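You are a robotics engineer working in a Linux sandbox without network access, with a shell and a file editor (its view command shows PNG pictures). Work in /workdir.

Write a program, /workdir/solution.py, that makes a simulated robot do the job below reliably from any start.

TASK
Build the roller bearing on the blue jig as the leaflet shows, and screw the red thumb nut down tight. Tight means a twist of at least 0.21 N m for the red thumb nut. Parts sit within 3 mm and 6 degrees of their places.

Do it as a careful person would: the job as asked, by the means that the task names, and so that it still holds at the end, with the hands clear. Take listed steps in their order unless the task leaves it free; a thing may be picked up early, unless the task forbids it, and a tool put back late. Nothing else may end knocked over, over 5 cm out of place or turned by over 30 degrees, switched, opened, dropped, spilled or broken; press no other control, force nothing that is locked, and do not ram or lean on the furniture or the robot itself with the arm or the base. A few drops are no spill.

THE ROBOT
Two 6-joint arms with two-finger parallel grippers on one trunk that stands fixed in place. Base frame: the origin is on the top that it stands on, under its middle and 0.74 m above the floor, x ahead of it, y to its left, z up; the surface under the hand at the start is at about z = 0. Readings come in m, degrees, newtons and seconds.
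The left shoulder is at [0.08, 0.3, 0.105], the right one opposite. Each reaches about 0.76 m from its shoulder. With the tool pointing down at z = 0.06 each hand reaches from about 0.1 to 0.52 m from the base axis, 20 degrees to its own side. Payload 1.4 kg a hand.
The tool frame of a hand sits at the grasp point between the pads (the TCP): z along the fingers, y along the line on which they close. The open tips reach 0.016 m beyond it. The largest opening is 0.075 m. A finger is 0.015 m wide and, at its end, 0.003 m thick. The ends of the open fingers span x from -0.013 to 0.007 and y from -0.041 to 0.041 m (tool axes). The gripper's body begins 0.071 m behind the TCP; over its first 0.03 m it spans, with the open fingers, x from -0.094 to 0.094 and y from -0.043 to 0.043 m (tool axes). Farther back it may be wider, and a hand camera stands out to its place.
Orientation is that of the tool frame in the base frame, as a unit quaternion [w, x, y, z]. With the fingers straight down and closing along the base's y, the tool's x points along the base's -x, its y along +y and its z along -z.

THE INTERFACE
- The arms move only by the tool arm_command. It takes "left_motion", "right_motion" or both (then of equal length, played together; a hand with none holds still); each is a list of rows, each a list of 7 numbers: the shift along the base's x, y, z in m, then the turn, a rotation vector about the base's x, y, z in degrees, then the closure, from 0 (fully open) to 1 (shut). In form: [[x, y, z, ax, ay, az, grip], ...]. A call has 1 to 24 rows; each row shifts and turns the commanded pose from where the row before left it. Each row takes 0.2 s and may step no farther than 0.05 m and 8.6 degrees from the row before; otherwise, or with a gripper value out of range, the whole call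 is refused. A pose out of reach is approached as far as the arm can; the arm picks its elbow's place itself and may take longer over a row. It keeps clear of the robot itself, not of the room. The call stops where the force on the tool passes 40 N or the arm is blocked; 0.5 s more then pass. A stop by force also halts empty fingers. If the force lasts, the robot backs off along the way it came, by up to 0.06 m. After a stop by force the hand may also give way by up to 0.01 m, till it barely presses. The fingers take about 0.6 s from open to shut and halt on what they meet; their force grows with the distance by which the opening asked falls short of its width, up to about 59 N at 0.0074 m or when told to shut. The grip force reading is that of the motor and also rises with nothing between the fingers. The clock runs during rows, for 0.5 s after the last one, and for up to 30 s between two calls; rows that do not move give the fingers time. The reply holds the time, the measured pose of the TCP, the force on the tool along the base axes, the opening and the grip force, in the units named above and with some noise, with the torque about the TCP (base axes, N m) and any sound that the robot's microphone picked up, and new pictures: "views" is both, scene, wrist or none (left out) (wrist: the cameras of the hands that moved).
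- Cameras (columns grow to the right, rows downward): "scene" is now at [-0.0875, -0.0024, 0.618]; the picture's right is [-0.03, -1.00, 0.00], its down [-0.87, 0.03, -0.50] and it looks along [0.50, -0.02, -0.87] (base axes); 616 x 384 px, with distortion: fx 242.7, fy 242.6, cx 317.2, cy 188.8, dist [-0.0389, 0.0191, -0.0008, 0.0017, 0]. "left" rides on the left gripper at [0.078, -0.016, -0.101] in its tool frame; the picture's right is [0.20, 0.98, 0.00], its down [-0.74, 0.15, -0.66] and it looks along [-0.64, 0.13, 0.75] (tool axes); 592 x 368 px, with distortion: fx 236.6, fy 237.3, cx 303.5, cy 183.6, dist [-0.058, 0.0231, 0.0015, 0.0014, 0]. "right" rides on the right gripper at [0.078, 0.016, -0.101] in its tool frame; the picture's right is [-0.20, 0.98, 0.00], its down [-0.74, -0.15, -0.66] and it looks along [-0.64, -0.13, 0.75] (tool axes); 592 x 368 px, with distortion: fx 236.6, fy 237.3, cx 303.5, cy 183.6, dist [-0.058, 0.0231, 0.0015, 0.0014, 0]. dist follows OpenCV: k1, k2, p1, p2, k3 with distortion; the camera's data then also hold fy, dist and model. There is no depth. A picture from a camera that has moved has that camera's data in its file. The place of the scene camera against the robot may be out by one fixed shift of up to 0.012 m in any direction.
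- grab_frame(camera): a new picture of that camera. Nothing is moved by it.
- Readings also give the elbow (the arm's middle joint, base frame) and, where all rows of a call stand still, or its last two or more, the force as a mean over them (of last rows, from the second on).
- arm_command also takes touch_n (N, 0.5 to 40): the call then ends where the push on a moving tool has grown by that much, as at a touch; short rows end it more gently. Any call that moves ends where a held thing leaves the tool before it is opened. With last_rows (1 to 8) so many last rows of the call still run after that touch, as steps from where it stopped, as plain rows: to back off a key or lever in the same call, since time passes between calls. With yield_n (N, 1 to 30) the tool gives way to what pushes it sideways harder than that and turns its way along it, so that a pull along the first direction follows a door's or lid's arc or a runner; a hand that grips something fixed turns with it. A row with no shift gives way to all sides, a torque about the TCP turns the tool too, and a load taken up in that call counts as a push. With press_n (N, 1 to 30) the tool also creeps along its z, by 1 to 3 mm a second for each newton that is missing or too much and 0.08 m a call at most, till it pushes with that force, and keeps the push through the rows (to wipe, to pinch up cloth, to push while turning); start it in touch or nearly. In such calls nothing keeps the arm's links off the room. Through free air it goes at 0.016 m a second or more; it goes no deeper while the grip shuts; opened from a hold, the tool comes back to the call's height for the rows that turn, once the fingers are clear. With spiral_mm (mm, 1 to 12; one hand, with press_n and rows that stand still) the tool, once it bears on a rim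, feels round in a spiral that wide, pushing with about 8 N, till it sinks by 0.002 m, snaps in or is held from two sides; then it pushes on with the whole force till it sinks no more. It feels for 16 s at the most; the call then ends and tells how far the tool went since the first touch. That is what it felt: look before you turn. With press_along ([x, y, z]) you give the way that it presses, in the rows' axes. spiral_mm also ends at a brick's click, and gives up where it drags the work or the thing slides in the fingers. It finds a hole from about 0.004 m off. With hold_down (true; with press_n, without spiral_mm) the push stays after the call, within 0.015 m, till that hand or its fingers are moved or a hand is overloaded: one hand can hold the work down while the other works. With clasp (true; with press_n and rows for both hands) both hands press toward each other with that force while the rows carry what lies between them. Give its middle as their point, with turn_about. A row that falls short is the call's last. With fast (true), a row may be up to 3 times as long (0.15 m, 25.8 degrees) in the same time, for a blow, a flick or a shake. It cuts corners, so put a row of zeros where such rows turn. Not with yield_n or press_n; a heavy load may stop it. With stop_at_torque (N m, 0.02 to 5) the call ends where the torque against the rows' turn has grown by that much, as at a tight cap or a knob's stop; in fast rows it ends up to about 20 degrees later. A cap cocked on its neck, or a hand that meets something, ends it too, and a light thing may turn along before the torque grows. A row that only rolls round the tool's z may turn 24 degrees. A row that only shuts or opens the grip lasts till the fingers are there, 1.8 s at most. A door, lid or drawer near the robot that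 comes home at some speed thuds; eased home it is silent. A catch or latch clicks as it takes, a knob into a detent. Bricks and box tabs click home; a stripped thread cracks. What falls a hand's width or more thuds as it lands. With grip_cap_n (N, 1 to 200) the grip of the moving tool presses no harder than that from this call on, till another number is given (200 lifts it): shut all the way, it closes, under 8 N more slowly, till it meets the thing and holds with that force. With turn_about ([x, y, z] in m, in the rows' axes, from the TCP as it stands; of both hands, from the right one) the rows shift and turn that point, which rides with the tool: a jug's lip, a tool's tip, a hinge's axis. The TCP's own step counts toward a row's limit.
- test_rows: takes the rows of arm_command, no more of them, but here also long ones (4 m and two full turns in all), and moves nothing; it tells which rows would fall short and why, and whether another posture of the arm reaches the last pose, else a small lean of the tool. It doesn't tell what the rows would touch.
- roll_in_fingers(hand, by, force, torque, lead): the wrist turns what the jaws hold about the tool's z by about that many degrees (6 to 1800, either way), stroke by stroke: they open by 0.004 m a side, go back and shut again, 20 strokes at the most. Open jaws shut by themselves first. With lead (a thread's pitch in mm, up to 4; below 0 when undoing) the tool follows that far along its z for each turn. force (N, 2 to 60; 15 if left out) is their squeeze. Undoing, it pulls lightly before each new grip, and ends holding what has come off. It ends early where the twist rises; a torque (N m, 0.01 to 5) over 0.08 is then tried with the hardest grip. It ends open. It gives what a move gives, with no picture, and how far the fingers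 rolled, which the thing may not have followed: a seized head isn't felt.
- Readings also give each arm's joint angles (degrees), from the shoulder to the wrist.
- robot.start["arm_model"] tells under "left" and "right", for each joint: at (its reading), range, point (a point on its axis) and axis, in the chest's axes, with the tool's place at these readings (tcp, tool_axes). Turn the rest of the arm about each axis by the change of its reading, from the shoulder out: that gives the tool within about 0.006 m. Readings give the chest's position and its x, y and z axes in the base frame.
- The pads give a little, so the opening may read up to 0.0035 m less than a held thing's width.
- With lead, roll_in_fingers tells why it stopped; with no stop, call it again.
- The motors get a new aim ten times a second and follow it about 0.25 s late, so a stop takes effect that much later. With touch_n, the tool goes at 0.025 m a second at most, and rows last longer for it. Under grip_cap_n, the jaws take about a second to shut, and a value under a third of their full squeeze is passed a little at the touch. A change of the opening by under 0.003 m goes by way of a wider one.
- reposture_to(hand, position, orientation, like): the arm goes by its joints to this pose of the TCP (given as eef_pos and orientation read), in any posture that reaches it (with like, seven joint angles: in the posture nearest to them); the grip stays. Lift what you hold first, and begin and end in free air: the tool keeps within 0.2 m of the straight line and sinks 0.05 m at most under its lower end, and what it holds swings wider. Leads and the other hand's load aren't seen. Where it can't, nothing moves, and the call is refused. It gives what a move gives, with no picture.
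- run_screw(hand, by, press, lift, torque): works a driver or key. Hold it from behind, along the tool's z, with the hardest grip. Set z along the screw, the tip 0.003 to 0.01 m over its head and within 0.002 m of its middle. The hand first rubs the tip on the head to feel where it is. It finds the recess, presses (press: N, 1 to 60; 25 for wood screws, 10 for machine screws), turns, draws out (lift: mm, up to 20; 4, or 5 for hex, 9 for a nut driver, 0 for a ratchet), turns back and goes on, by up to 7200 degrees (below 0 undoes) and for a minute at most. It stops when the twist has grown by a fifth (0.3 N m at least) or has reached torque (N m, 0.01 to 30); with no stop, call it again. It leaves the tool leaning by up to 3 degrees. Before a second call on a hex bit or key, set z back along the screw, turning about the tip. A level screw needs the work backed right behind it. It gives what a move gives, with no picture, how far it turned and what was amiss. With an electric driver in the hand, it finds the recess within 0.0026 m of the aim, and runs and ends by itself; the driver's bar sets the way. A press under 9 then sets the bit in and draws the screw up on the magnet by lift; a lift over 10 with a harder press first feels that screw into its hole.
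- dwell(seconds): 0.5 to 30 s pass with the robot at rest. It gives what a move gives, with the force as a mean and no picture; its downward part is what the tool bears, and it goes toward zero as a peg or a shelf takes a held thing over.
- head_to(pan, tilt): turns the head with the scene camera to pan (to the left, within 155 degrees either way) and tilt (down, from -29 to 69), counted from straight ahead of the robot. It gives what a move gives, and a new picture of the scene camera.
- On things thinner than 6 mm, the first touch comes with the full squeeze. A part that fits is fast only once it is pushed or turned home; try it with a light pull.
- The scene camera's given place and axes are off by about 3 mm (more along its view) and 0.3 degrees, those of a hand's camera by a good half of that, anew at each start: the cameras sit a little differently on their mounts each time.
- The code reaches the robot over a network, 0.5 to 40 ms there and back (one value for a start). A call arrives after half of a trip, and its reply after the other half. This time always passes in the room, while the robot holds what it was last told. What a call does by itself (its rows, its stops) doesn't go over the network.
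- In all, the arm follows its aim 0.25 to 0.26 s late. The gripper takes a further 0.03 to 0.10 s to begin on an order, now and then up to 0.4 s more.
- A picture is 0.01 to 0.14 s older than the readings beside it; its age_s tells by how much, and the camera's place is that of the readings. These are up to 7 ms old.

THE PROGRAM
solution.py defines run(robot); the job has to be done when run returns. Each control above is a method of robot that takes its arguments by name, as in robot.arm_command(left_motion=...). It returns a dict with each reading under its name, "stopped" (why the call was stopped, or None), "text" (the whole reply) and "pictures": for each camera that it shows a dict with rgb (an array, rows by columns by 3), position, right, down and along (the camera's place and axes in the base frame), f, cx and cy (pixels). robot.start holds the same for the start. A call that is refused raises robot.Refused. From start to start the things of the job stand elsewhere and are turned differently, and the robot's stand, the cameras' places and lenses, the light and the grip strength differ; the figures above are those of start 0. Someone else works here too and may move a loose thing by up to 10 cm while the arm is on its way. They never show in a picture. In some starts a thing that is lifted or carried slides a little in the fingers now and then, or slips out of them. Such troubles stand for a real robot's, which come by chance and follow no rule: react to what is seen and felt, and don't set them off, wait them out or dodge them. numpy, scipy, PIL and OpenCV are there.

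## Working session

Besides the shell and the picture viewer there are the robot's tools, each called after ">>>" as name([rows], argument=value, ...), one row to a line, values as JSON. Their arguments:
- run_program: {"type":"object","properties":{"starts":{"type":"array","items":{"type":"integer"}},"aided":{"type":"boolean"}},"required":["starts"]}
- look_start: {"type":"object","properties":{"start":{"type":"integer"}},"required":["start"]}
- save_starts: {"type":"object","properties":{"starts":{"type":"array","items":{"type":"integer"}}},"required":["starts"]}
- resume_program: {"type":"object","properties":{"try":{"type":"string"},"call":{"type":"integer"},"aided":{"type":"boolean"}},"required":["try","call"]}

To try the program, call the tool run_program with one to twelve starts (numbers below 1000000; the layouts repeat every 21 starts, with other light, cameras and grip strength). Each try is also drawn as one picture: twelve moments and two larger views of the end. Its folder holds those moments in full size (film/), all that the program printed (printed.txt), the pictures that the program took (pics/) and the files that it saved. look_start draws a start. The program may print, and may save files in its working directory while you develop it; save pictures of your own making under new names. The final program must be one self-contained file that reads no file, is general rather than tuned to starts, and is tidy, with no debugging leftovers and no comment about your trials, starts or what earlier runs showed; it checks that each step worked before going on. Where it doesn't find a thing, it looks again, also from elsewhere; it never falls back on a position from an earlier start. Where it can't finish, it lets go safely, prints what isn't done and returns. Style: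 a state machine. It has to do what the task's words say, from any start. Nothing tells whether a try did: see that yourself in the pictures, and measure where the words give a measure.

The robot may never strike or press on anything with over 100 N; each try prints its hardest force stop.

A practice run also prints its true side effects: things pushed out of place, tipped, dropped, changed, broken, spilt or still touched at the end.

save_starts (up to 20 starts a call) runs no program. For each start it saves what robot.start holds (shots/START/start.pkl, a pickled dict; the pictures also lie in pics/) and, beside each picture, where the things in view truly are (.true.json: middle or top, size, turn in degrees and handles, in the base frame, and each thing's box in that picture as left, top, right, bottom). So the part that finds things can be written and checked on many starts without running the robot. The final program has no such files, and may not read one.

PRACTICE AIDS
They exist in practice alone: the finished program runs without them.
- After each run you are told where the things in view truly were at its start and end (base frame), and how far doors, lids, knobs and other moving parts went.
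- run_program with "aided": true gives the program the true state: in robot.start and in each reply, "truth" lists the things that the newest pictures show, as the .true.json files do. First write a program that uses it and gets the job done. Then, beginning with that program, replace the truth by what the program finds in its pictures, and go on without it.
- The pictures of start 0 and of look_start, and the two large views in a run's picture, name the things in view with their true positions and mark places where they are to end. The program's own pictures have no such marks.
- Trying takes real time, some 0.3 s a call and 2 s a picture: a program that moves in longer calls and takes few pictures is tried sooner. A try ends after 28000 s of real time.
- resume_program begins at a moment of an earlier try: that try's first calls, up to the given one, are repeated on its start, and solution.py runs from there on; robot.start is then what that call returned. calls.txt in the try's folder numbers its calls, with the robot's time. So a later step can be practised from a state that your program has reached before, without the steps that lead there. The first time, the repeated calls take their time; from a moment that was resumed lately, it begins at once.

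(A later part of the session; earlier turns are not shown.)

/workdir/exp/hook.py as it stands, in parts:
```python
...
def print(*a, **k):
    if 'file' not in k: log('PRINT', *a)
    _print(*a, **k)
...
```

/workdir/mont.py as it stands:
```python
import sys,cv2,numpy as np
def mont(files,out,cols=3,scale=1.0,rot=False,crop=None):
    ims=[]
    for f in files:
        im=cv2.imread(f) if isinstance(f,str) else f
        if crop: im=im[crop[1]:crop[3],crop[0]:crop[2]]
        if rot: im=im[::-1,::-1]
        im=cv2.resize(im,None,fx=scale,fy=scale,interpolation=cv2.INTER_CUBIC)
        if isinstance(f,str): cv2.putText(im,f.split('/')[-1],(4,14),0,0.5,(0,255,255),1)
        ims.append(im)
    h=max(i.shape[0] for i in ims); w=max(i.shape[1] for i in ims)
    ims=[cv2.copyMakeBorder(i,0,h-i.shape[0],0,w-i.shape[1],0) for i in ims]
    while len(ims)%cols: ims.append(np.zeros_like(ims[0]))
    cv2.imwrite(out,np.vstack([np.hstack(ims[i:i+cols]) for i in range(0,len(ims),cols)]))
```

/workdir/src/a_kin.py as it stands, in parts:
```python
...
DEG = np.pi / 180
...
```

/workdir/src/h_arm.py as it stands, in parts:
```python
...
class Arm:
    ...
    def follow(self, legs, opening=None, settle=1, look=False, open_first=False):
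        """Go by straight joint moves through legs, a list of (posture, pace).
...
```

```bash
cd /workdir && cat exp/hook.py dev.py build.py ed.py; tail -40 runs/013_start9/trace.txt | cut -c1-260
```

```text
# ======================= development hook (not part of the final program) =======================
import io, os, pickle, sys, time, traceback
np.set_printoptions(precision=2, suppress=True, linewidth=200)
_G = globals()
_LOG = open('trace.txt', 'w')
_S = {'calls': 0, 'robot': None, 'job': None, 'views': 0, 'reply': None, 'fits': [], 'state': ''}
def log(*a):
    r = _S['reply']; print(f"[{_S['calls']:3d} {r['time_s'] if r else 0:6.1f}]", *a, file=_LOG, flush=True)
class _Pk(pickle.Pickler):
    def persistent_id(self, o):
        if o is _S['robot']: return 'robot'
        if isinstance(o, (type, type(log), Kind)):
            for k, v in _G.items():
                if v is o and getattr(o, '__module__', __name__) == __name__: return k
        if isinstance(o, dict) and 'pictures' in o and o is not _S['reply']: return ('small', {k: v for k, v in o.items() if k not in ('pictures', 'truth', 'text')})
class _Up(pickle.Unpickler):
    def persistent_load(self, k): return _S['robot'] if k == 'robot' else k[1] if isinstance(k, tuple) else _G[k]
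class _Robot:
    def __init__(self, r): self._r = r; self.start = r.start; self.Refused = r.Refused
    def __getattr__(self, name):
        f = getattr(self._r, name)
        def call(*a, **k):
            t = time.time(); r = f(*a, **k); _S['calls'] += 1
            if 'time_s' in r: _S['reply'] = r
            h = k.get('hand') or ('left' if 'left_motion' in k else 'right' if 'right_motion' in k else None)
            if h and h + '_eef_pos' in r:
                log('   ', name, h, len(k.get(h + '_motion', [])), 'p', np.array(r[h + '_eef_pos']) * 1e3, 'w %.1f' % (r[h + '_gripper_width'] * 1e3), 'F', r[h + '_ft_force'], 'T', r[h + '_ft_torque'][2],
                    *(['STOP', r['stopped']] if r.get('stopped') else []), *[(x, r[x]) for x in r if 'sound' in x or 'heard' in x], '%.1fs' % (time.time() - t))
            else: log('   ', name, k)
            return r
        return call
def _wrap(cls, name, after=None, before=None):
    f = getattr(cls, name) if cls else _G[name]
    def g(*a, **k):
        b = before(*a, **k) if before else None
        r = f(*a, **k)
        if after: after(r, b, *a, **k)
        return r
    g.__name__ = name
    setattr(cls, name, g) if cls else _G.__setitem__(name, g)
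def _fit(r, b, view, shape, pose, *a, **k):
    who = sys._getframe(2).f_code.co_name
    if who == 'check_mount' and _S['calls']: return
    if who in ('fit_part', 'find_slab', 'find_leaflet') and not (who == 'fit_part' and sys._getframe(3).f_code.co_name == 'refresh' and _S['job'].move and flat_distance(pose.p, _S['job'].move.part.pose.p) < 0.005): return
    d = pose.twist_to(r.pose); nm = getattr(shape, '__name__', '?')
    if r.count or who != 'sight': log('      fit', who, nm, 'sup %.2f n %d' % (r.support, r.count), 'd', d[:3] * 1e3, d[3:] / DEG)
    view.__dict__.setdefault('fits', []).append((who, nm, pose, r.pose, view.pose, r.support))
def _flush():
    for n, view, extra in _S['fits']:
        with open(f'view{n:03d}.pkl', 'wb') as f:
            d = {k: v for k, v in view.__dict__.items() if k not in ('raw', 'rgb', 'hidden')}
            d['raw8'] = cv2.imencode('.png', (view.raw * 255).round().astype(np.uint8))[1]; d['hid8'] = cv2.imencode('.png', view.hidden)[1]
            d['gain'] = view.rgb.sum((0, 1)) / view.raw.sum((0, 1)); d.update(extra); _Pk(f).dump(d)
    _S['fits'] = []
def _look(view, b, job, *a, **k):
    h = job.hand; n = _S['calls']; _flush()
    _S['fits'].append((n, view, dict(hand=h.name, state=h.arm.state, tool=h.tool, held=h.held, kind=h.part and h.part.kind, jig=job.bench.jig, opening=h.arm.opening, phase=_S['state'],
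                                     built=[(p.kind, p.pose) for p in job.bench.built], truth=_S['reply'].get('truth'))))
    m = h.eye.tool(*h.arm.state).twist_to(h.tool); log('      look bias', m[:3] * 1e3, m[3:] / DEG)
def _swung(r, b, hand, point, goal):
    log('      swung', r[[1, 3, 4]] / DEG, 'part-goal', (point - goal) * 1e3, *(['tilt', hand.part_pose.R[:2, 2] / DEG] if hand.part else []), 'q', hand.arm.q / DEG)
def _follow(r, b, arm, legs, *a, **k):
    with open('follow.pkl', 'ab') as f: pickle.dump((_S['state'], arm.name, r, arm.q, arm.load, arm.learnt, k.get('settle', a[1] if len(a) > 1 else 1), legs[-1][1], arm.lead(*r)), f)
    log('      miss', (arm.links - legs[-1][0]) / DEG, 'mm', (forward(arm.name, arm.links).p - forward(arm.name, legs[-1][0]).p) * 1e3)
def _trim(r, b, arm, links, tol): log('      trim miss', ((arm.links - links) / DEG)[[1, 3, 4]])
def _move(m, b, *a):
    log('   move', m and (m.hand.name, m.part.kind.name, m.part.pose.p * 1e3, 'pitch %.0f' % (np.arcsin(m.grip.R[0, 2]) / DEG), 'cost %.2f' % m.cost, 'q', m.pick.above / DEG, 'spot', m.spot), 'cpu %.1f' % (time.process_time() - b))
def _hold(r, b, hand, part, held):
    if part: log('      held', held.p * 1e3, held.R[:, 2] / DEG, 'vs plan', (held @ _S['job'].move.grip).p * 1e3)
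_wrap(None, 'fit_outline', _fit); _wrap(Job, 'look', _look); _wrap(Hand, 'swung', _swung); _wrap(Arm, 'follow', _follow); _wrap(Arm, 'trim', _trim)
_wrap(Planner, 'next_move', _move, lambda *a: time.process_time()); _wrap(Hand, 'hold', _hold)
def _state(name):
    f = getattr(Job, name)
    def g(self):
        _flush(); _S['state'] = name; b = self.bench
        log('==', name, len(b.built) if b else '', *([[(p.kind.name[:3], *(p.pose.p[:2] * 1e3).round().astype(int).tolist()) for p in b.loose]] if b and _S.get('last') == 'survey' else []))
        if name == 'choose' and b.built: log('   built', [(p.kind.name[:3], p.pose.p[:2] * 1e3, round(p.pose.yaw / DEG, 1)) for p in b.built[:2]], 'jig', b.jig.p * 1e3, round(b.jig.yaw / DEG, 1))
        _S['last'] = name
        if name in SAVE:
            with open(f"job{_S['calls']:03d}.pkl", 'wb') as fh: _Pk(fh).dump((self, name, _S['calls']))
        if STOP and STOP(self, name): log('hook stop'); return None
        return f(self)
    g.__name__ = name; setattr(Job, name, g)
_src = open(__file__).read() if '__file__' in _G else ''
for _n in STATES: _state(_n)
_print = print
def print(*a, **k):
    if 'file' not in k: log('PRINT', *a)
    _print(*a, **k)
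def run(robot):
    _S['robot'] = robot = _Robot(robot); _S['reply'] = robot.start
    try:
        if RESUME:
            job, name, _S['calls'] = _Up(open(RESUME, 'rb')).load()
            for k, v in Job(robot).__dict__.items(): job.__dict__.setdefault(k, v)
            for h, fresh in zip(job.hands, Job(robot).hands):
                for k, v in fresh.__dict__.items(): h.__dict__.setdefault(k, v)
                for k, v in fresh.arm.__dict__.items(): h.arm.__dict__.setdefault(k, v)
            name = RESUME_STATE or name
        else: job, name = Job(robot), 'begin'
        _S['job'] = job; job.run(getattr(job, name))
    except Exception:
        log(traceback.format_exc()); _print(traceback.format_exc()[-900:])
    _flush(); log('end'); _print('calls', _S['calls'], 'built', len(_S['job'].bench.built))
from scipy.optimize import least_squares
import glob,pickle,json,sys,time
exec(''.join(open(f).read() for f in sorted(glob.glob('/workdir/src/*.py'))))
np.set_printoptions(precision=4,suppress=True,linewidth=200)
from mont import mont
def start(i): return pickle.load(open(f'/workdir/shots/{i}/start.pkl','rb'))
def truth(i,cams=('scene','left','right')):
    out={}
    for c in cams:
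        for t in json.load(open(f'/workdir/shots/{i}/pics/000_{c}.true.json'))['things']: out[(t['name'],tuple(t['centre']))]=t
    return list(out.values())
def bgr(v): return np.clip(v.rgb[...,::-1]*255,0,255).astype(np.uint8)
def tool_read(r,h):
    q=r[h+'_orientation']; return Pose(r[h+'_eef_pos'],Rotation.from_quat([*q[1:],q[0]]).as_matrix())
def draw(v,edges,centre,half,out=450,label='',flip=True,gain=1.0):
    uv=v.project(np.array(centre)[None])[0]; s=out/(2*half*v.focal[0]/v.pose.to_local(np.array(centre))[2]); f=-s if flip else s
    M=np.array([[f,0,out/2-f*uv[0]],[0,f,out/2-f*uv[1]]]); b=np.clip(bgr(v)*gain,0,255).astype(np.uint8); im=cv2.warpAffine(b,M,(out,out),flags=cv2.INTER_CUBIC)
    cols=[(0,0,255),(255,0,255),(0,255,255),(255,128,0)]
    for k,e in enumerate(edges):
        if e is None: continue
        pts=e.points if hasattr(e,'points') else e
        if len(pts)==0: continue
        for p in v.project(pts)@M[:,:2].T+M[:,2]: cv2.circle(im,tuple(int(t) for t in (p*8).round()),8,cols[k%4],-1,cv2.LINE_AA,3)
    cv2.putText(im,label,(4,16),0,0.5,(0,255,255),1); return im
class _Up(pickle.Unpickler):
    def persistent_load(self,k): return None if k=='robot' else k[1] if isinstance(k,tuple) else globals()[k]
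def load(f): return _Up(open(f,'rb')).load()
def lview(run,n):
    d=load(f'/workdir/runs/{run}/view{n:03d}.pkl'); v=View.__new__(View); v.__dict__.update(d)
    v.raw=cv2.imdecode(d['raw8'],1).astype(np.float32)/255; v.hidden=cv2.imdecode(d['hid8'],0); v.rgb=v.raw*d['gain'].astype(np.float32); v.n=n; v.run=run; v.__dict__.setdefault('fits',[]); return v
def views(run): return sorted(int(f[-7:-4]) for f in glob.glob(f'/workdir/runs/{run}/view*.pkl'))
def overlay(v,scale=1.0,label=''):
    im=cv2.resize(bgr(v),None,fx=scale,fy=scale,interpolation=cv2.INTER_CUBIC)
    for who,nm,p0,p1,cam,sup in v.fits:
        if nm not in globals(): continue
        e=globals()[nm](p1.to_local(cam.p)).moved(p1)
        for p in (v.project(e.points,cam)+0.5)*scale-0.5:
            if abs(p).max()<1e4: cv2.circle(im,tuple(int(t) for t in (p*8).round()),7,(0,0,255) if sup>0.7 else (255,0,255),-1,cv2.LINE_AA,3)
    im=im[::-1,::-1].copy(); cv2.putText(im,f'{v.n} {v.phase} {label}',(4,16),0,0.5,(0,255,255),1); return im
def plot(series,w=600,h=260,label='',lim=None):
    im=np.full((h,w,3),255,np.uint8); X=np.concatenate([s[0] for s in series]); Y=np.concatenate([s[1] for s in series])
    x0,x1,y0,y1=X.min(),X.max(),*(lim or (Y.min(),Y.max()))
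    for k,(x,y) in enumerate(series):
        p=np.c_[10+(np.array(x)-x0)/(x1-x0+1e-9)*(w-20),h-10-(np.array(y)-y0)/(y1-y0+1e-9)*(h-30)].astype(np.int32); c=[(0,0,255),(255,0,0),(0,150,0),(0,150,200),(150,0,150)][k%5]
        cv2.polylines(im,[p],False,c,1,cv2.LINE_AA)
        for t in p: cv2.circle(im,tuple(int(u) for u in t),2,c,-1)
    cv2.putText(im,f'{label} x {x0:.2f}..{x1:.2f} y {y0:.2f}..{y1:.2f}',(4,14),0,0.45,(0,0,0),1); cv2.rectangle(im,(0,0),(w-1,h-1),(0,0,0)); return im
def close(v,half=0.035,out=400,edges=True,centre=None,label=''):
    P=v.tool@v.held if v.held else None; E=[]
    if edges:
        for who,nm,p0,p1,cam,sup in v.fits:
            if nm in globals() and who!='sight': E.append(globals()[nm](p1.to_local(cam.p)).moved(p1))
    c=centre if centre is not None else (P.to_world(UP*v.kind.height/2) if P else v.tool.to_world(np.array([0,0,0.025])))
    return draw(v,E,c,half,out,f'{v.n} {v.phase} {label}')
"""python3 build.py [final] [resume=runs/x/jobN.pkl] [state=name] [stop=expr] [extra=file]"""
import sys,glob,re
o=dict(a.split('=',1) if '=' in a else (a,1) for a in sys.argv[1:])
s=''.join(open(f).read() for f in sorted(glob.glob('/workdir/src/*.py')))
if 'final' not in o:
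    job=s[s.index("# ---- states"):]; states=[n for n in re.findall(r"    def (\w+)\(self\):",job) if re.search(r"self\.%s\b(?![(.])"%n,s[s.index("class Job"):]) or n=="begin"]
    if 'extra' in o: s+=open(o['extra']).read()
    s+=f"\nSTATES={states!r}\nSAVE=('choose','carry','line_up','insert','screw','recover','grasp','set_down','release')\nRESUME={('/workdir/'+o['resume']) if 'resume' in o else None!r}\nRESUME_STATE={o.get('state')!r}\nSTOP={'lambda job,name: '+o['stop'] if 'stop' in o else None}\n"+open('/workdir/exp/hook.py').read()
    print(states)
compile(s,'solution.py','exec'); open('/workdir/solution.py','w').write(s); print(len(s.splitlines()),'lines')
def sub(f,a,b,n=1):
    f='/workdir/'+f; s=open(f).read(); assert a in s,(f,a); open(f,'w').write(s.replace(a,b) if n==0 else s.replace(a,b,n))
def block(f,a,b,new):
    """replace from the start of a up to (not including) the next b; b=None: to the end"""
    f='/workdir/'+f; s=open(f).read(); i=s.index(a); j=len(s) if b is None else s.index(b,i+len(a)); open(f,'w').write(s[:i]+new+s[j:])
[156  419.7]     arm_command left 13 p [237.9 350.7  87.6] w 32.2 F [0.9, -0.4, 0.2] T -0.03 4.8s
[156  419.7]       miss [-0.11  0.05 -0.15  0.11 -0.01 -0.02] mm [ 0.31 -0.3   0.46]
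[156  419.7]       fit sight jig_shape sup 0.85 n 99 d [-0.08  0.55 -2.07] [-0.05  0.05  0.22]
[156  419.7]       look bias [ 0.33 -0.38  1.22] [-0.05 -0.23 -0.14]
[156  419.7]       fit fit_part roller_shape sup 0.83 n 20 d [-1.54 -0.22  0.  ] [-0.01 -0.08  0.  ]
[156  419.7] == choose 7
[156  419.7]    built [('inn', array([-0.97,  0.64]), 14.3), ('cag', array([-0.73,  1.05]), -0.3)] jig [313.43 225.1    0.  ] 1.1
[156  419.7]    move ('left', 'roller', array([ 330.62, -116.64,    0.  ]), 'pitch 0', 'cost 0.48', 'q', array([-63.62,  54.5 , -56.28,  83.85,   1.55,  83.98]), 'spot', None) cpu 0.4
[156  419.7] == approach 7
[157  425.7]     arm_command left 23 p [ 326.2 -135.5   84.2] w 32.2 F [-0.9, -0.6, -0.1] T 0.01 6.5s
[157  425.7]       miss [-0.14  1.18 -1.34  0.42 -0.27  0.02] mm [-0.94 -2.69 -4.12]
[157  425.7]       fit sight tray_shape sup 0.77 n 105 d [0.39 1.24 0.02] [0.12 0.68 0.23]
[157  425.7]       look bias [0. 0. 0.] [-0.  0.  0.]
[157  425.7]       fit fit_part roller_shape sup 0.75 n 18 d [-1.03  0.28  0.02] [0.01 0.01 0.  ]
[157  425.7] == choose 7
[157  425.7]    built [('inn', array([-0.97,  0.64]), 14.3), ('cag', array([-0.73,  1.05]), -0.3)] jig [313.43 225.1    0.  ] 1.1
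[157  425.7]    move ('left', 'roller', array([427.49, -32.78,   0.  ]), 'pitch 0', 'cost 0.48', 'q', array([-48.8 ,  53.99, -55.31,  83.4 ,   1.55,  83.81]), 'spot', None) cpu 0.4
[157  425.7] == approach 7
[158  428.4]     arm_command left 7 p [434.4 -45.7  86.8] w 32.2 F [2.8, -2.6, 0.2] T -0.03 3.6s
[158  428.4]       miss [ 0.43  0.8  -1.03  0.22  0.02  0.19] mm [ 4.07  1.31 -2.01]
[158  428.4]       fit sight tray_shape sup 0.93 n 199 d [-1.44 -0.71  0.68] [-0.01  0.4  -0.19]
[158  428.4]       look bias [ 1.13  0.77 -0.37] [ 0.13 -0.16  0.12]
[158  428.4]       fit fit_part roller_shape sup 0.88 n 21 d [-0.45 -0.75  0.01] [-0.02  0.04  0.  ]
[158  428.4] == grasp 7
[159  431.4]     arm_command left 10 p [421.8 -46.5  32.2] w 32.2 F [1.4, -4.1, 1.0] T 0.03 2.8s
[159  431.4]       miss [-0.08  1.   -0.92  0.78 -0.1  -0.08] mm [-1.49  0.19 -4.45]
[159  431.4]       swung [-0.61 -0.26  0.46] part-goal [-2.33  0.48 -5.34] q [-49.03  58.7  -51.72  81.18   0.79  83.53]
[160  432.6]     arm_command left 3 p [423.9 -46.   37.6] w 32.2 F [2.0, -2.0, 0.0] T 0.01 1.2s
[161  433.9]     arm_command left 3 p [428.3 -49.2  44.6] w 32.2 F [-0.1, -0.2, 0.4] T 0.01 1.3s
[162  435.0]     arm_command left 3 p [430.  -51.3  48.4] w 32.2 F [0.3, -1.4, 0.6] T 0.0 1.2s
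[163  436.1]     arm_command left 3 p [433.8 -55.5  61.8] w 32.2 F [-1.7, 2.8, -0.2] T 0.04 1.2s
[164  437.3]     arm_command left 3 p [437.  -58.7  66.3] w 32.2 F [0.6, -2.2, 0.7] T 0.04 1.1s
[165  438.4]     arm_command left 3 p [441.  -63.2  76.1] w 32.2 F [-1.1, 0.7, -0.6] T -0.01 1.1s
[166  439.5]     arm_command left 3 p [442.5 -64.8  71.8] w 32.2 F [-0.4, 0.7, -0.9] T 0.02 1.1s
[167  440.6]     arm_command left 3 p [444.7 -67.   77.3] w 32.2 F [1.8, -1.4, 0.1] T -0.01 1.1s
[167  440.6]       trim miss [ 0.58  0.2  -0.29]
[168  441.6]     arm_command left 1 p [444.7 -66.9  77. ] w 0.0 F [1.9, -2.0, 0.5] T 0.0 2.1s
[168  441.6] PRINT Setback: the fingers missed the roller
[168  441.6] == recover 7
[168  441.6] end
```

```bash
cd /workdir && cat src/a_kin.py src/i_calib.py; ls runs/013_start9 | head -30; sed -n 155,170p runs/013_start9/calls.txt | cut -c1-300
```

```text
"""Build the roller bearing on the blue jig and screw the red thumb nut tight.

The head camera finds the parts; the hand cameras measure each of them, the
part in the fingers and the jig from close by.  The job is a state machine
(class Job).  Lengths are in m and angles in radians unless a name says else.
"""
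from dataclasses import dataclass

import cv2
import numpy as np
from scipy import ndimage
from scipy.spatial.transform import Rotation

MM = 1e-3
DEG = np.pi / 180
UP = np.array([0.0, 0.0, 1.0])

# --------------------------------------------------------------------------
# Poses and kinematics
# --------------------------------------------------------------------------


def rot_x(a):
    c, s = np.cos(a), np.sin(a)
    return np.array([[1, 0, 0], [0, c, -s], [0, s, c]])


def rot_y(a):
    c, s = np.cos(a), np.sin(a)
    return np.array([[c, 0, s], [0, 1, 0], [-s, 0, c]])


def rot_z(a):
    c, s = np.cos(a), np.sin(a)
    return np.array([[c, -s, 0], [s, c, 0], [0, 0, 1]])


def rot_vec(v):
    return cv2.Rodrigues(np.asarray(v, float))[0]


def vec_of(rot):
    return Rotation.from_matrix(rot).as_rotvec()


def wrap(a, period=2 * np.pi):
    return (a + period / 2) % period - period / 2


def unit(v):
    return v / (np.linalg.norm(v, axis=-1, keepdims=True) + 1e-12)


def heading(a):
    return np.array([np.cos(a), np.sin(a), 0.0])


def flat_distance(a, b):
    return float(np.hypot(a[0] - b[0], a[1] - b[1]))


class Pose:
    """A frame: its origin p and its axes, the columns of R."""

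    def __init__(self, p=(0, 0, 0), R=None):
        self.p = np.array(p, float)
        self.R = np.eye(3) if R is None else R

    def __matmul__(self, other):
        return Pose(self.p + self.R @ other.p, self.R @ other.R)

    def inv(self):
        return Pose(-self.R.T @ self.p, self.R.T)

    def to_world(self, points):
        return points @ self.R.T + self.p

    def to_local(self, points):
        return (points - self.p) @ self.R

    def shifted(self, step):
        return Pose(self.p + step, self.R)

    def nudged(self, twist):
        """Shifted by twist[:3] and turned about its origin by twist[3:]."""
        return Pose(self.p + twist[:3], rot_vec(twist[3:]) @ self.R)

    def twist_to(self, other):
        return np.r_[other.p - self.p, vec_of(other.R @ self.R.T)]

    @property
    def yaw(self):
        return float(np.arctan2(self.R[1, 0], self.R[0, 0]))

    @property
    def tilt(self):
        return float(np.arccos(np.clip(self.R[2, 2], -1, 1)))


FINGERS_DOWN = np.diag([-1.0, 1.0, -1.0])
FLANGE_TO_TOOL = np.array([[0, 0, 1.0], [0, 1, 0], [-1, 0, 0]])
WRIST_TO_TCP = np.array([0.044, 0.0, 0.1663])
SIDE = {"left": 1, "right": -1}
UPPER_ARM, FOREARM, WRIST_LINK = 0.264, np.array([0.245, 0.0, 0.06]), 0.074


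def tool_axes(yaw, pitch=0.0, roll=0.0):
    """Fingers down, the camera looking along yaw; pitch tips them that way."""
    return rot_z(yaw) @ rot_y(-pitch) @ rot_x(roll) @ FINGERS_DOWN


def arm_base(hand):
    return np.array([0.06, 0.3 * SIDE[hand], 0.105])


def arm_chain(hand, q):
    """The tool's pose and the places of shoulder, elbow and both wrist joints."""
    R = rot_z(q[0])
    shoulder = arm_base(hand) + R[:, 0] * 0.02
    R = R @ rot_y(q[1])
    elbow = shoulder + R[:, 2] * UPPER_ARM
    R = R @ rot_y(q[2])
    wrist = elbow + R @ FOREARM
    R = R @ rot_y(q[3])
    swivel = wrist + R[:, 0] * WRIST_LINK
    R = R @ rot_z(q[4]) @ rot_x(q[5]) @ FLANGE_TO_TOOL
    return Pose(swivel + R @ WRIST_TO_TCP, R), (shoulder, elbow, wrist, swivel)


def forward(hand, q):
    return arm_chain(hand, q)[0]


def inverse(hand, tool):
    """The elbow-up joint angles for a pose of the tool; None if it is too far."""
    w = tool.p - tool.R @ WRIST_TO_TCP - arm_base(hand)
    swing = np.arctan2(w[1], w[0])
    m = rot_z(-swing) @ tool.R @ FLANGE_TO_TOOL.T
    dip = np.arctan2(-m[2, 0], m[0, 0])
    r = np.hypot(w[0], w[1]) - 0.02 - WRIST_LINK * np.cos(dip)
    z = w[2] + WRIST_LINK * np.sin(dip)
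    d = np.hypot(r, z)
    c = (UPPER_ARM ** 2 + d * d - FOREARM @ FOREARM) / (2 * UPPER_ARM * d)
    if abs(c) > 1:
        return None
    lean = np.arctan2(r, z) - np.arccos(c)
    rise = np.arctan2(z - UPPER_ARM * np.cos(lean), r - UPPER_ARM * np.sin(lean))
    bend = np.arctan2(FOREARM[2], FOREARM[0]) - rise - lean
    return np.array([swing, lean, bend, dip - lean - bend,
                     np.arcsin(np.clip(m[1, 0], -1, 1)), np.arctan2(-m[1, 2], m[1, 1])])


def joint_twists(hand, q, point):
    """How each joint (a column) shifts a point that rides on the tool, and turns the tool."""
    tool, (shoulder, elbow, wrist, swivel) = arm_chain(hand, q)
    across = heading(q[0] + np.pi / 2)
    axes = np.array([UP, across, across, across, np.cross(unit(swivel - wrist), across), tool.R[:, 2]])
    places = np.array([arm_base(hand), shoulder, elbow, wrist, swivel, swivel])
    return np.vstack([np.cross(axes, point - places).T, axes.T])


NO_LOAD = (0.0, np.zeros(3))


def weight_torques(hand, q, load=NO_LOAD):
    """Roughly what the links and a load (mass, place in the hand) put on each joint, in N m."""
    tool, (shoulder, elbow, wrist, swivel) = arm_chain(hand, q)
    lumps = np.array([(shoulder + elbow) / 2, (elbow + wrist) / 2, (wrist + swivel) / 2,
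                      swivel + tool.R @ [0.01, 0, 0.06], tool.to_world(load[1])])
    carried = np.triu(np.ones((6, 5)), -1)
    carried[5, 3] = 1
    weights = carried * [1.4, 1.0, 0.45, 1.2, load[0]] * 9.81
    twists = joint_twists(hand, q, np.zeros(3))
    return -(weights * (twists[2][:, None] + np.cross(twists[3:].T[:, None], lumps)[..., 2])).sum(1)


def joints_of_reply(hand, reply):
    """The joint angles that agree best with all of an arm's rounded readings."""
    a, s, turn = reply[hand + "_joint angles"], SIDE[hand], reply[hand + "_orientation"]
    q = np.array([-s * a[0], a[1], a[3] - 90, a[4], s * (a[5] - 90), -s * a[6]]) * DEG
    told = Pose(reply[hand + "_eef_pos"], Rotation.from_quat([*turn[1:], turn[0]]).as_matrix())
    tool = forward(hand, q)
    slope = np.vstack([joint_twists(hand, q, tool.p), np.eye(6)])
    miss = np.r_[tool.twist_to(told), np.zeros(6)]
    weight = 1 / np.repeat([0.1 * MM, 0.05 * DEG, 0.035 * DEG, 0.035 * DEG], 3)
    return q + np.linalg.lstsq(slope * weight[:, None], miss * weight, rcond=None)[0]


def reading_of_joints(hand, q):
    s, d = SIDE[hand], q / DEG
    return [float(v) for v in (-s * d[0], d[1], 0, d[2] + 90, d[3], 90 + s * d[4], -s * d[5])]


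JOINT_LOW = np.array([-140, -60, -70, -88, -88, -118]) * DEG
JOINT_HIGH = np.array([140, 110, 85, 88, 88, 118]) * DEG


def joint_room(q):
    """How far the nearest joint is from its end; below zero past it."""
    return -1.0 if q is None else float(np.minimum(q - JOINT_LOW, JOINT_HIGH - q).min())


# --------------------------------------------------------------------------
# Where the hands and cameras truly are
# --------------------------------------------------------------------------


class Eye:
    """The errors of an arm and its camera, as numbers that Calibration fits.

    They are: each joint's zero, its play and its sag under torque, the shift of
    the arm's foot, and the shift and turn of the camera on the hand.
    """

    DOUBT = np.r_[np.array([1.5, 1.5, 1.5, 2, 2, 2.5]) * DEG, np.array([0.05, 0.05, 0.05, 0.05, 0.05, 0.05]) * DEG,
                  np.array([0, 0.1, 0.2, 0.5, 0.5, 0.5]) * DEG, [1.5 * MM] * 3, [0.3 * MM] * 3, [0.25 * DEG] * 3]
    SCATTER = np.array([0.05, 0.05, 0.05, 0.05, 0.05, 0.05]) * DEG

    def __init__(self, hand, mount):
        self.hand, self.first_mount = hand, mount
        self.x = np.zeros(len(self.DOUBT))

    @property
    def mount(self):
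        return Pose(self.x[21:24], rot_vec(self.x[24:])) @ self.first_mount

    def joint_errors(self, q, side, load):
        return self.x[:6] - (PLAY + self.x[6:12]) * side + self.x[12:18] * weight_torques(self.hand, q, load)

    def tool(self, q, side=0, load=NO_LOAD):
        return forward(self.hand, q + self.joint_errors(q, side, load)).shifted(self.x[18:21])

    def posture(self, tool, side=0, load=NO_LOAD):
        """The motors' angles that put the tool truly at a pose; None if it is too far."""
        q = inverse(self.hand, tool.shifted(-self.x[18:21]))
        return None if q is None else q - self.joint_errors(q, side, load)

    def camera(self, state):
        return self.tool(*state) @ self.mount

    def slopes(self, state, point):
        """The twists about a point, riding with the camera, of the errors and of the scatter."""
        q, side, load = state
        tool = self.tool(*state)
        joints = joint_twists(self.hand, q + self.joint_errors(*state), point)
        lever = point - tool.p
        return (np.hstack([joints, -joints * side, joints * weight_torques(self.hand, q, load), np.eye(6, 3),
                           np.vstack([tool.R, np.zeros((3, 3))]), np.vstack([np.cross(tool.R.T, lever).T, tool.R])]),
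                joints * self.SCATTER)


class HeadEye:
    """The shift and turn of the head camera from where it is said to be."""

    DOUBT = np.array([7 * MM] * 3 + [0.3 * DEG] * 3)

    def __init__(self):
        self.x = np.zeros(6)

    def camera(self, told):
        return told.nudged(self.x)

    def slopes(self, told, point):
        twists = np.eye(6)
        twists[:3, 3:] = np.cross(np.eye(3), point - told.p).T
        return twists, twists * np.repeat([1 * MM, 0.1 * DEG], 3)


class Mark:
    """A plate on the bench that the cameras are checked against."""

    DOUBT = np.array([0.05, 0.05, 0.2])
    TWISTS = np.eye(6)[:, [0, 1, 5]]

    def __init__(self, pose, shape):
        self.first, self.shape, self.x = pose, shape, np.zeros(3)

    @property
    def pose(self):
        return self.first.nudged(self.TWISTS @ self.x)


class Calibration:
    """Fits the eyes' errors and the marks' places to all sightings of the marks."""

    def __init__(self, unknowns):
        ends = np.cumsum([len(item.x) for item in unknowns])
        self.spans = [(item, slice(end - len(item.x), end)) for item, end in zip(unknowns, ends)]
        self.scale = np.concatenate([item.DOUBT for item in unknowns]) + 1e-9
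        self.sightings, self.terms = [], []

    def term(self, eye, state, mark, seen, doubt):
        """What a sighting adds to the normal equations, around the present values."""
        camera, span = eye.camera(state), dict(self.spans)
        miss = (camera @ seen).twist_to(mark.pose)
        slope = np.zeros((6, len(self.scale)))
        slope[:, span[eye]], scatter = eye.slopes(state, camera.to_world(seen.p))
        slope[:, span[mark]] = -Mark.TWISTS
        turn = np.kron(np.eye(2), camera.R)
        weight = np.linalg.inv(turn @ doubt @ turn.T + scatter @ scatter.T)
        settled = len(self.terms) == len(self.sightings) or sum(s[0] is eye for s in self.sightings) > 8
        weight /= np.sqrt(1 + settled * miss @ weight @ miss / 25)
        wanted = miss + slope @ np.concatenate([item.x for item, _ in self.spans])
        slope *= self.scale
        return np.c_[slope.T @ weight @ slope, slope.T @ weight @ wanted]

    def add(self, eye, state, mark, view, fit):
        """Take in a sighting; returns the likeliest pose of the camera at that moment."""
        turn = np.kron(np.eye(2), view.pose.R)
        doubt = np.linalg.inv(turn.T @ fit.information @ turn + np.eye(6))
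        self.sightings.append((eye, state, mark, view.pose.inv() @ fit.pose, doubt))
        self.terms.append(self.term(*self.sightings[-1]))
        self.solve()
        camera = eye.camera(state)
        seen = camera @ view.pose.inv() @ fit.pose
        scatter = eye.slopes(state, seen.p)[1]
        scatter = 4 * scatter @ scatter.T
        miss = scatter @ np.linalg.solve(scatter + turn @ doubt @ turn.T, seen.twist_to(mark.pose))
        return Pose(seen.p).nudged(miss) @ Pose(-seen.p) @ camera

    def solve(self):
        total = np.sum(self.terms, axis=0)
        x = np.linalg.solve(total[:, :-1] + np.eye(len(total)), total[:, -1]) * self.scale
        for item, span in self.spans:
            item.x = x[span]

    def refine(self, rounds=2):
        for _ in range(rounds if self.sightings else 0):
            self.terms = [self.term(*sighting) for sighting in self.sightings]
            self.solve()
calls.txt
film
film.png
follow.pkl
job014.pkl
job015.pkl
job017.pkl
job019.pkl
job027.pkl
job029.pkl
job030.pkl
job031.pkl
job039.pkl
job041.pkl
job045.pkl
job046.pkl
job047.pkl
job048.pkl
job051.pkl
job053.pkl
job059.pkl
job060.pkl
job061.pkl
job062.pkl
job065.pkl
job067.pkl
job070.pkl
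job071.pkl
job072.pkl
job073.pkl
155 415.4 s arm_command
156 419.7 s arm_command
157 425.7 s arm_command
158 428.4 s arm_command
159 431.4 s arm_command
160 432.6 s arm_command
161 433.9 s arm_command
162 435.0 s arm_command
163 436.1 s arm_command
164 437.3 s arm_command
165 438.4 s arm_command
166 439.5 s arm_command
167 440.6 s arm_command
168 441.6 s arm_command
```

```bash
cd /workdir && cat src/b_view.py src/e_survey.py src/f_body.py src/g_space.py
```

```text
# --------------------------------------------------------------------------
# Pictures
# --------------------------------------------------------------------------

BENCH_GREEN = np.array([0.50, 0.66, 0.555])


class View:
    """A picture with its camera; colours are balanced on the green bench."""

    def __init__(self, picture, pose=None):
        self.focal = np.array([picture["f"], picture.get("fy", picture["f"])])
        self.middle = np.array([picture["cx"], picture["cy"]])
        self.dist = np.array(picture.get("dist", np.zeros(5)), float)
        axes = np.array([picture["right"], picture["down"], picture["along"]]).T
        self.told = Pose(picture["position"], Rotation.from_matrix(axes).as_matrix())
        self.pose = pose or self.told
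        self.raw = np.asarray(picture["rgb"], np.float32) / 255
        self.height, self.width = self.raw.shape[:2]
        self.hidden = np.zeros((self.height, self.width), np.uint8)
        self.rgb = self.raw

    def bench_colour(self):
        """The commonest greenish colour where the picture shows the bench's plane."""
        v, u = np.mgrid[2:self.height:4, 2:self.width:4].reshape(2, -1)
        rays = self.rays(np.c_[u, v])
        colours = self.raw[v, u][(rays[:, 2] < -0.5 * np.linalg.norm(rays, axis=1))] + 0.01
        ratio = np.log(colours[:, 1:2] / colours[:, ::2])
        green = (ratio.sum(1) > 0.2) & (ratio.min(1) > -0.02) & (ratio.max(1) < 0.7)
        green &= (colours[:, 1] > 0.2) & (colours[:, 1] < 0.97)
        return np.median(colours[green], axis=0) if green.sum() > 200 else None

    def balance(self, bench):
        self.rgb = self.raw * (BENCH_GREEN / bench).astype(np.float32)
        return self

    def project(self, points, pose=None):
        c = (pose or self.pose).to_local(points)
        depth = np.maximum(c[..., 2], 1e-3)
        x, y = c[..., 0] / depth, c[..., 1] / depth
        k1, k2, p1, p2, k3 = self.dist
        r = np.minimum(x * x + y * y, 4.0)
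        g = 1 + r * (k1 + r * (k2 + r * k3))
        return np.stack([x * g + 2 * p1 * x * y + p2 * (r + 2 * x * x),
                         y * g + 2 * p2 * x * y + p1 * (r + 2 * y * y)], -1) * self.focal + self.middle

    def rays(self, pixels):
        seen = (np.asarray(pixels, float) - self.middle) / self.focal
        true = cv2.undistortPoints(seen.reshape(-1, 1, 2), np.eye(3), self.dist).reshape(-1, 2)
        return np.c_[true, np.ones(len(true))] @ self.pose.R.T

    def on_plane(self, pixels, z):
        rays = self.rays(pixels)
        return self.pose.p + rays * ((z - self.pose.p[2]) / np.minimum(rays[:, 2], -1e-6))[:, None]

    def shows(self, pixels, margin=2):
        """Which pixels lie in the picture and are not covered by the robot."""
        u, v = pixels[..., 0], pixels[..., 1]
        inside = (u >= margin) & (u < self.width - 1 - margin) & (v >= margin) & (v < self.height - 1 - margin)
        u, v = np.where(inside, u + 0.5, 0).astype(int), np.where(inside, v + 0.5, 0).astype(int)
        return inside & (self.hidden[v, u] == 0)

    def sample(self, pixels, smooth=False):
        """The colours at pixels, an array of rows by columns by 2."""
        return cv2.remap(self.rgb, pixels.astype(np.float32), None,
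                         cv2.INTER_CUBIC if smooth else cv2.INTER_LINEAR, borderMode=cv2.BORDER_REPLICATE)

    def hide(self, corners, margin=2):
        """Mark the convex body with these corners as covering the picture."""
        corners = corners[self.pose.to_local(corners)[:, 2] > 0.01]
        if len(corners) >= 3:
            hull = cv2.convexHull(np.clip(self.project(corners), -3000, 3000).round().astype(np.int32))
            cv2.fillConvexPoly(self.hidden, hull, 1)
            cv2.polylines(self.hidden, [hull], True, 1, 2 * margin + 1)


# --------------------------------------------------------------------------
# Finding things on the bench
# --------------------------------------------------------------------------


def ramp(x, low, high):
    return np.clip((x - low) / (high - low), 0, 1)


class Plan:
    """A view laid flat on the level z, with soft maps of what colour each cell is."""

    def __init__(self, view, z, middle=(0.4, 0.0), half=(0.52, 0.78), cell=2 * MM):
        self.z, self.cell = z, cell
        self.corner = np.array(middle[:2]) - half
        x, y = (self.corner[k] + cell * np.arange(int(2 * half[k] / cell) + 1) for k in (0, 1))
        self.points = np.stack(np.broadcast_arrays(x[:, None], y[None, :], z), -1)
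        pixels = view.project(self.points)
        self.seen = view.shows(pixels) & (view.pose.to_local(self.points)[..., 2] > 0.03)
        self.rgb = view.sample(pixels)
        r, g, b = np.moveaxis(np.log(self.rgb + 0.03), -1, 0)
        self.light = self.rgb.mean(2)
        self.green, self.blue, self.warm, self.red = g - (r + b) / 2, b - g, r - b, r - g

    def bench(self):
        return ramp(self.green, 0.03, 0.12) * ramp(self.warm, 0.3, 0.12) * ramp(self.blue, 0.05, -0.05)

    def kernel(self, inside, reach):
        """A mean over the cells for which inside(x, y) holds."""
        t = np.arange(-int(reach / self.cell) - 1, int(reach / self.cell) + 2) * self.cell
        mask = inside(t[:, None], t[None, :]).astype(np.float32)
        return mask / mask.sum()

    def ring(self, bore, radius):
        return self.kernel(lambda x, y: (np.hypot(x, y) >= bore) & (np.hypot(x, y) <= radius), radius)

    def total(self, layer, kernel):
        return cv2.filter2D((layer * self.seen).astype(np.float32), -1, kernel, borderType=cv2.BORDER_CONSTANT)

    def mean(self, layer, kernel, least=0.5):
        """The mean of layer under the kernel, pulled to zero where too little of it is seen."""
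        return self.total(layer, kernel) / np.maximum(self.total(1, kernel), least)

    def peaks(self, score, least, apart, most):
        size = 2 * int(apart / self.cell) + 1
        i, j = np.nonzero((score >= least) & (score == ndimage.maximum_filter(score, size)))
        order = np.argsort(-score[i, j])[:most]
        return [(self.points[a, b] * [1, 1, 0], float(score[a, b])) for a, b in zip(i[order], j[order])]


ON_BENCH = np.array([10 * MM, 10 * MM, 0.1 * MM, 0.001, 0.001, 0.1])


def find_slab(view, shape, layer_of, radius, turn):
    """The best pose of a coloured plate whose outline repeats after turn."""
    plan = Plan(view, PLATE_TOP, cell=4 * MM)
    layer = layer_of(plan)
    score = plan.mean(layer, plan.ring(0.02, radius)) * (0.3 + plan.mean(plan.bench(), plan.ring(1.5 * radius, 1.8 * radius)))
    best = None
    for place, _ in plan.peaks(score, 0.2, 0.06, 3):
        shifts, tries = grid_shifts(0.024, 2 * MM), []
        for yaw in np.arange(0, turn, 3 * DEG):
            pose = Pose(place, rot_z(yaw))
            scores = match_scores(view, shape(pose.to_local(view.pose.p))[::2].moved(pose), shifts)
            tries.append((scores.max(), yaw, shifts[scores.argmax()]))
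        _, yaw, shift = max(tries, key=lambda t: t[0])
        fit = fit_outline(view, shape, Pose(place + shift, rot_z(yaw)), ON_BENCH, reaches=(2, 1.5, 1.5))
        if fit.support > 0.6 and (best is None or fit.count > best.count):
            best = fit
    return best and upright(best.pose)


def upright(pose, z=0.0):
    return Pose([pose.p[0], pose.p[1], z], rot_z(pose.yaw))


def find_jig(view):
    return find_slab(view, jig_shape, lambda p: ramp(p.blue, 0.0, 0.2) * ramp(p.warm, -0.1, -0.3), 0.066, np.pi / 2)


def find_tray(view):
    return find_slab(view, tray_shape, lambda p: ramp(p.warm, 0.3, 0.6) * ramp(p.red, 0.0, 0.15), 0.066, np.pi)


def find_leaflet(view, jig):
    """The leaflet's pose: its foot is a long border between bench and paper that faces the jig."""
    plan = Plan(view, 0.0, cell=6 * MM)
    bench = plan.bench()
    paper = ramp(plan.green, 0.12, 0.05) * ramp(plan.light, 0.4, 0.55)
    best = (0.0, None)
    for yaw in np.arange(-120, 120, 3) * DEG:
        def band(near, far, inner, outer):
            def inside(x, y):
                ahead, aside = x * np.cos(yaw) + y * np.sin(yaw), np.abs(y * np.cos(yaw) - x * np.sin(yaw))
                return (ahead >= near) & (ahead <= far) & (aside >= inner) & (aside <= outer)
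            return plan.kernel(inside, outer + 0.02)
        score = (plan.mean(paper, band(0.003, 0.03, 0, LEAFLET_HALF)) * plan.mean(bench, band(-0.03, -0.003, 0, LEAFLET_HALF))
                 * (1 - 0.5 * plan.mean(paper, band(0.003, 0.03, LEAFLET_HALF + 0.01, LEAFLET_HALF + 0.05), 0.1)))
        offset = plan.points - jig.p
        score *= (offset @ heading(yaw) > 0.08) & (np.linalg.norm(offset, axis=2) < 0.4)
        if score.max() > best[0]:
            best = (score.max(), Pose(plan.points[np.unravel_index(score.argmax(), score.shape)], rot_z(yaw)))
    if best[0] < 0.3:
        return None
    return upright(fit_outline(view, leaflet_shape, best[1], ON_BENCH * [2, 2, 1, 1, 1, 1], search=0.03).pose)


# --------------------------------------------------------------------------
# The robot's own body
# --------------------------------------------------------------------------

TRUNK_FOOT, TRUNK_RADIUS = 0.062, 0.03
TRUNK_AXIS = np.array([(0.0, 0.0, 0.04), (-0.11, 0.0, 0.45)])
CAMERA_BLOCK = block((0.05, 0.1), (-0.035, 0.035), (-0.135, -0.085))
SPHERE = unit(np.array([(a, b, c) for a in (-1, 0, 1) for b in (-1, 0, 1) for c in (-1, 0, 1) if a or b or c], float))


def arm_capsules(hand, q):
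    """The links from the bench to the hand as (end, end, radius)."""
    tool, (shoulder, elbow, wrist, swivel) = arm_chain(hand, q)
    base = arm_base(hand)
    bulge = rot_z(q[0]) @ rot_y(q[1] + q[2]) @ (UP * FOREARM[2])
    return [(base * [1, 1, 0.2], base, 0.05), (shoulder, elbow, 0.043), (elbow, elbow + bulge, 0.056),
            (elbow + bulge, wrist, 0.04), (wrist, swivel, 0.046), (swivel, swivel + tool.R[:, 2] * 0.06, 0.04)]


def hide_hand(view, tool, opening, margin=2):
    for corners in finger_blocks(opening) + [HAND_BODY]:
        view.hide(tool.to_world(corners), margin)


def hide_arm(view, hand, q, opening):
    for a, b, radius in arm_capsules(hand, q):
        view.hide(np.vstack([a + SPHERE * radius, b + SPHERE * radius]), 1)
    tool = forward(hand, q)
    hide_hand(view, tool, opening, 4)
    view.hide(tool.to_world(np.vstack([CAMERA_BLOCK, HAND_BODY[HAND_BODY[:, 2] < -0.1]])))


def hide_stand(view):
    """The trunk, and the plates on which the arms stand."""
    view.hide(SPHERE * [TRUNK_FOOT, TRUNK_FOOT, 0.02] + UP * 0.02)
    view.hide(np.vstack([SPHERE * TRUNK_RADIUS + end for end in TRUNK_AXIS]))
    for hand in SIDE:
        view.hide(block((-0.04, 0.04), (-0.103, 0.103), (0, 0.005)) + arm_base(hand) * [1, 1, 0], 1)


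# --------------------------------------------------------------------------
# Free space and ways through it
# --------------------------------------------------------------------------

CLUTTER_TOP = 0.04


def hand_points(opening):
    """Points all over the hand, in the tool's frame."""
    z = np.array([16.5, 11, 6, 0, -6, -12, -20, -30, -41, -52, -62]) * MM
    x0, x1, thick = (np.interp(-z, -FINGER_SECTIONS[:, 0], FINGER_SECTIONS[:, k]) for k in (1, 2, 3))
    fingers = [np.c_[x0 + (x1 - x0) * along, s * (opening / 2 + thick * across), z]
               for along in (0, 0.33, 0.67, 1) for across in (0, 1) for s in (1, -1)]
    body = block(np.linspace(-0.094, 0.012, 5), np.linspace(-0.066, 0.066, 5), (-0.066, -0.12))
    camera = block((0.04, 0.07, 0.096), (-0.04, 0, 0.04), (-0.08, -0.135))
    return np.vstack(fingers + [body, camera])


def capsule_gap(points, a, b, radius):
    t = np.clip(((points - a) * (b - a)).sum(-1) / ((b - a) ** 2).sum(-1), 0, 1)
    return np.linalg.norm(points - a - t[..., None] * (b - a), axis=-1) - radius


class Space:
    """What an arm must not touch; each obstacle gives the points' distances from it."""

    def __init__(self, floor=0.0):
        self.obstacles = [lambda p: p[..., 2] - floor]
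        self.add_capsule(*TRUNK_AXIS, TRUNK_RADIUS)
        self.add_column(np.zeros(3), TRUNK_FOOT, 0.05)

    def add_capsule(self, a, b, radius):
        self.obstacles.append(lambda p: capsule_gap(p, a, b, radius))

    def add_column(self, place, radius, top):
        self.obstacles.append(lambda p: np.maximum(np.hypot(p[..., 0] - place[0], p[..., 1] - place[1]) - radius,
                                                   p[..., 2] - top))

    def add_slab(self, pose, half, top):
        self.obstacles.append(lambda p: np.maximum((np.abs(pose.to_local(p)[..., :2]) - half).max(-1), p[..., 2] - top))

    def add_leaflet(self, pose, margin):
        top = LEAFLET_SLANT * np.cos(LEAFLET_LEAN)
        normals = np.array([(-np.cos(LEAFLET_LEAN), 0, np.sin(LEAFLET_LEAN)), (1, 0, 0), (0, 1, 0), (0, -1, 0), (0, 0, 1)])
        sides = np.array([0, LEAFLET_DEPTH, LEAFLET_HALF, LEAFLET_HALF, top]) + margin
        self.obstacles.append(lambda p: (pose.to_local(p) @ normals.T - sides).max(-1))

    def add_arm(self, hand, q):
        tool = forward(hand, q)
        for capsule in arm_capsules(hand, q):
            self.add_capsule(*capsule)
        self.add_capsule(*tool.to_world(np.array([(-0.05, 0, -0.1), (0.05, 0, -0.1)])), 0.075)
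        self.add_capsule(*tool.to_world(np.array([(-0.01, 0, -0.06), (0.0, 0, -0.01)])), 0.05)

    def gap(self, points):
        return np.min([obstacle(points) for obstacle in self.obstacles], axis=0)

    def room(self, hand, postures, points):
        """The least gap between the obstacles and an arm with these points on its tool."""
        tools, links = zip(*((forward(hand, q), arm_capsules(hand, q)) for q in postures))
        cloud = np.array([tool.to_world(points) for tool in tools])
        a, b, radius = (np.array([[capsule[k] for capsule in arm] for arm in links]) for k in range(3))
        beads = a[:, 2:, None] + (b - a)[:, 2:, None] * np.linspace(0, 1, 4)[:, None]
        own = [capsule_gap(cloud, a[:, k, None], b[:, k, None], radius[0, k]).min() for k in (0, 1)]
        return min(self.gap(cloud).min(), (self.gap(beads) - radius[:, 2:, None]).min(), *own)


def between(a, b, step):
    """Postures from a (left out) to b, no joint turning by more than step at a time."""
    count = max(1, int(np.ceil(np.abs((b - a) / step).max())))
    return [a + (b - a) * k / count for k in range(1, count + 1)]


JOINT_COST = np.array([1.0, 1.0, 0.8, 0.5, 0.5, 0.25])


def find_way(space, hand, start, goal, points, margin=0.012):
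    """Postures that lead from start to goal by straight joint moves; None if there are none."""
    margin = min(margin, space.room(hand, [start, goal], points) - 2 * MM)

    def free(a, b):
        postures = between(a, b, 3 * DEG / JOINT_COST)
        return all(space.room(hand, part, points) >= margin for part in (postures[::-4], postures))

    def length(way):
        return sum(np.linalg.norm((b - a) * JOINT_COST) for a, b in zip([start] + way, way))

    def drawn_in(swing, roll):
        for reach, height, pitch in ((0.3, 0.16, 10), (0.36, 0.2, 30), (0.24, 0.15, 0), (0.3, 0.25, 30), (0.4, 0.38, 70)):
            q = inverse(hand, Pose(arm_base(hand) * [1, 1, 0] + heading(swing) * reach + UP * height,
                                   tool_axes(swing, pitch * DEG)))
            if joint_room(q) > 0:
                yield np.r_[q[:5], roll]

    if free(start, goal):
        return [goal]
    middle = (start + goal) / 2
    ways = [[middle - np.array([0, 1, 0, 0, 0, 0]) * lift * DEG, goal] for lift in (5, 10, 20)]
    ways += [[via, goal] for q in (start, middle, goal) for via in drawn_in(q[0], q[5])]
    ways += [[a, b, goal] for a, b in zip(drawn_in(start[0], start[5]), drawn_in(goal[0], goal[5]))]
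    ways += [[a, b, goal] for a, b in zip(drawn_in(start[0], 0.0), drawn_in(goal[0], 0.0))]
    return next((way for way in sorted(ways, key=length) if all(map(free, [start] + way, way))), None)
```

```bash
cd /workdir && cat > /tmp/a.py <<'E'
from dev import *
def follows(run):
    f=open(f'/workdir/runs/{run}/follow.pkl','rb'); out=[]
    while True:
        try: out.append(pickle.load(f))
        except EOFError: return out
F=follows('013_start9')
for st,name,(goal,way),q,load,learnt,settle,pace,lead in F[-22:]:
    print(st[:7].ljust(7),name[0],'goal',(goal/DEG).round(0),'miss',((q-goal)/DEG).round(2),'way',way.astype(int),'L',(learnt/DEG)[:,1:3].round(2).tolist())
job=load_=None
import dev
j,n,c=dev.load('runs/013_start9/job168.pkl')
for h in j.hands:
    print(h.name,h.arm.q/DEG,h.arm.aim/DEG,h.arm.learnt/DEG)
E
PYTHONPATH=. python3 /tmp/a.py
```

```text
Traceback (most recent call last):
  File "/tmp/a.py", line 1, in <module>
    from dev import *
  File "/workdir/dev.py", line 3, in <module>
    exec(''.join(open(f).read() for f in sorted(glob.glob('/workdir/src/*.py'))))
    ~~~~^^^^^^^^^^^^^^^^^^^^^^^^^^^^^^^^^^^^^^^^^^^^^^^^^^^^^^^^^^^^^^^^^^^^^^^^^
  File "<string>", line 9, in <module>
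ModuleNotFoundError: No module named 'cv2'
```

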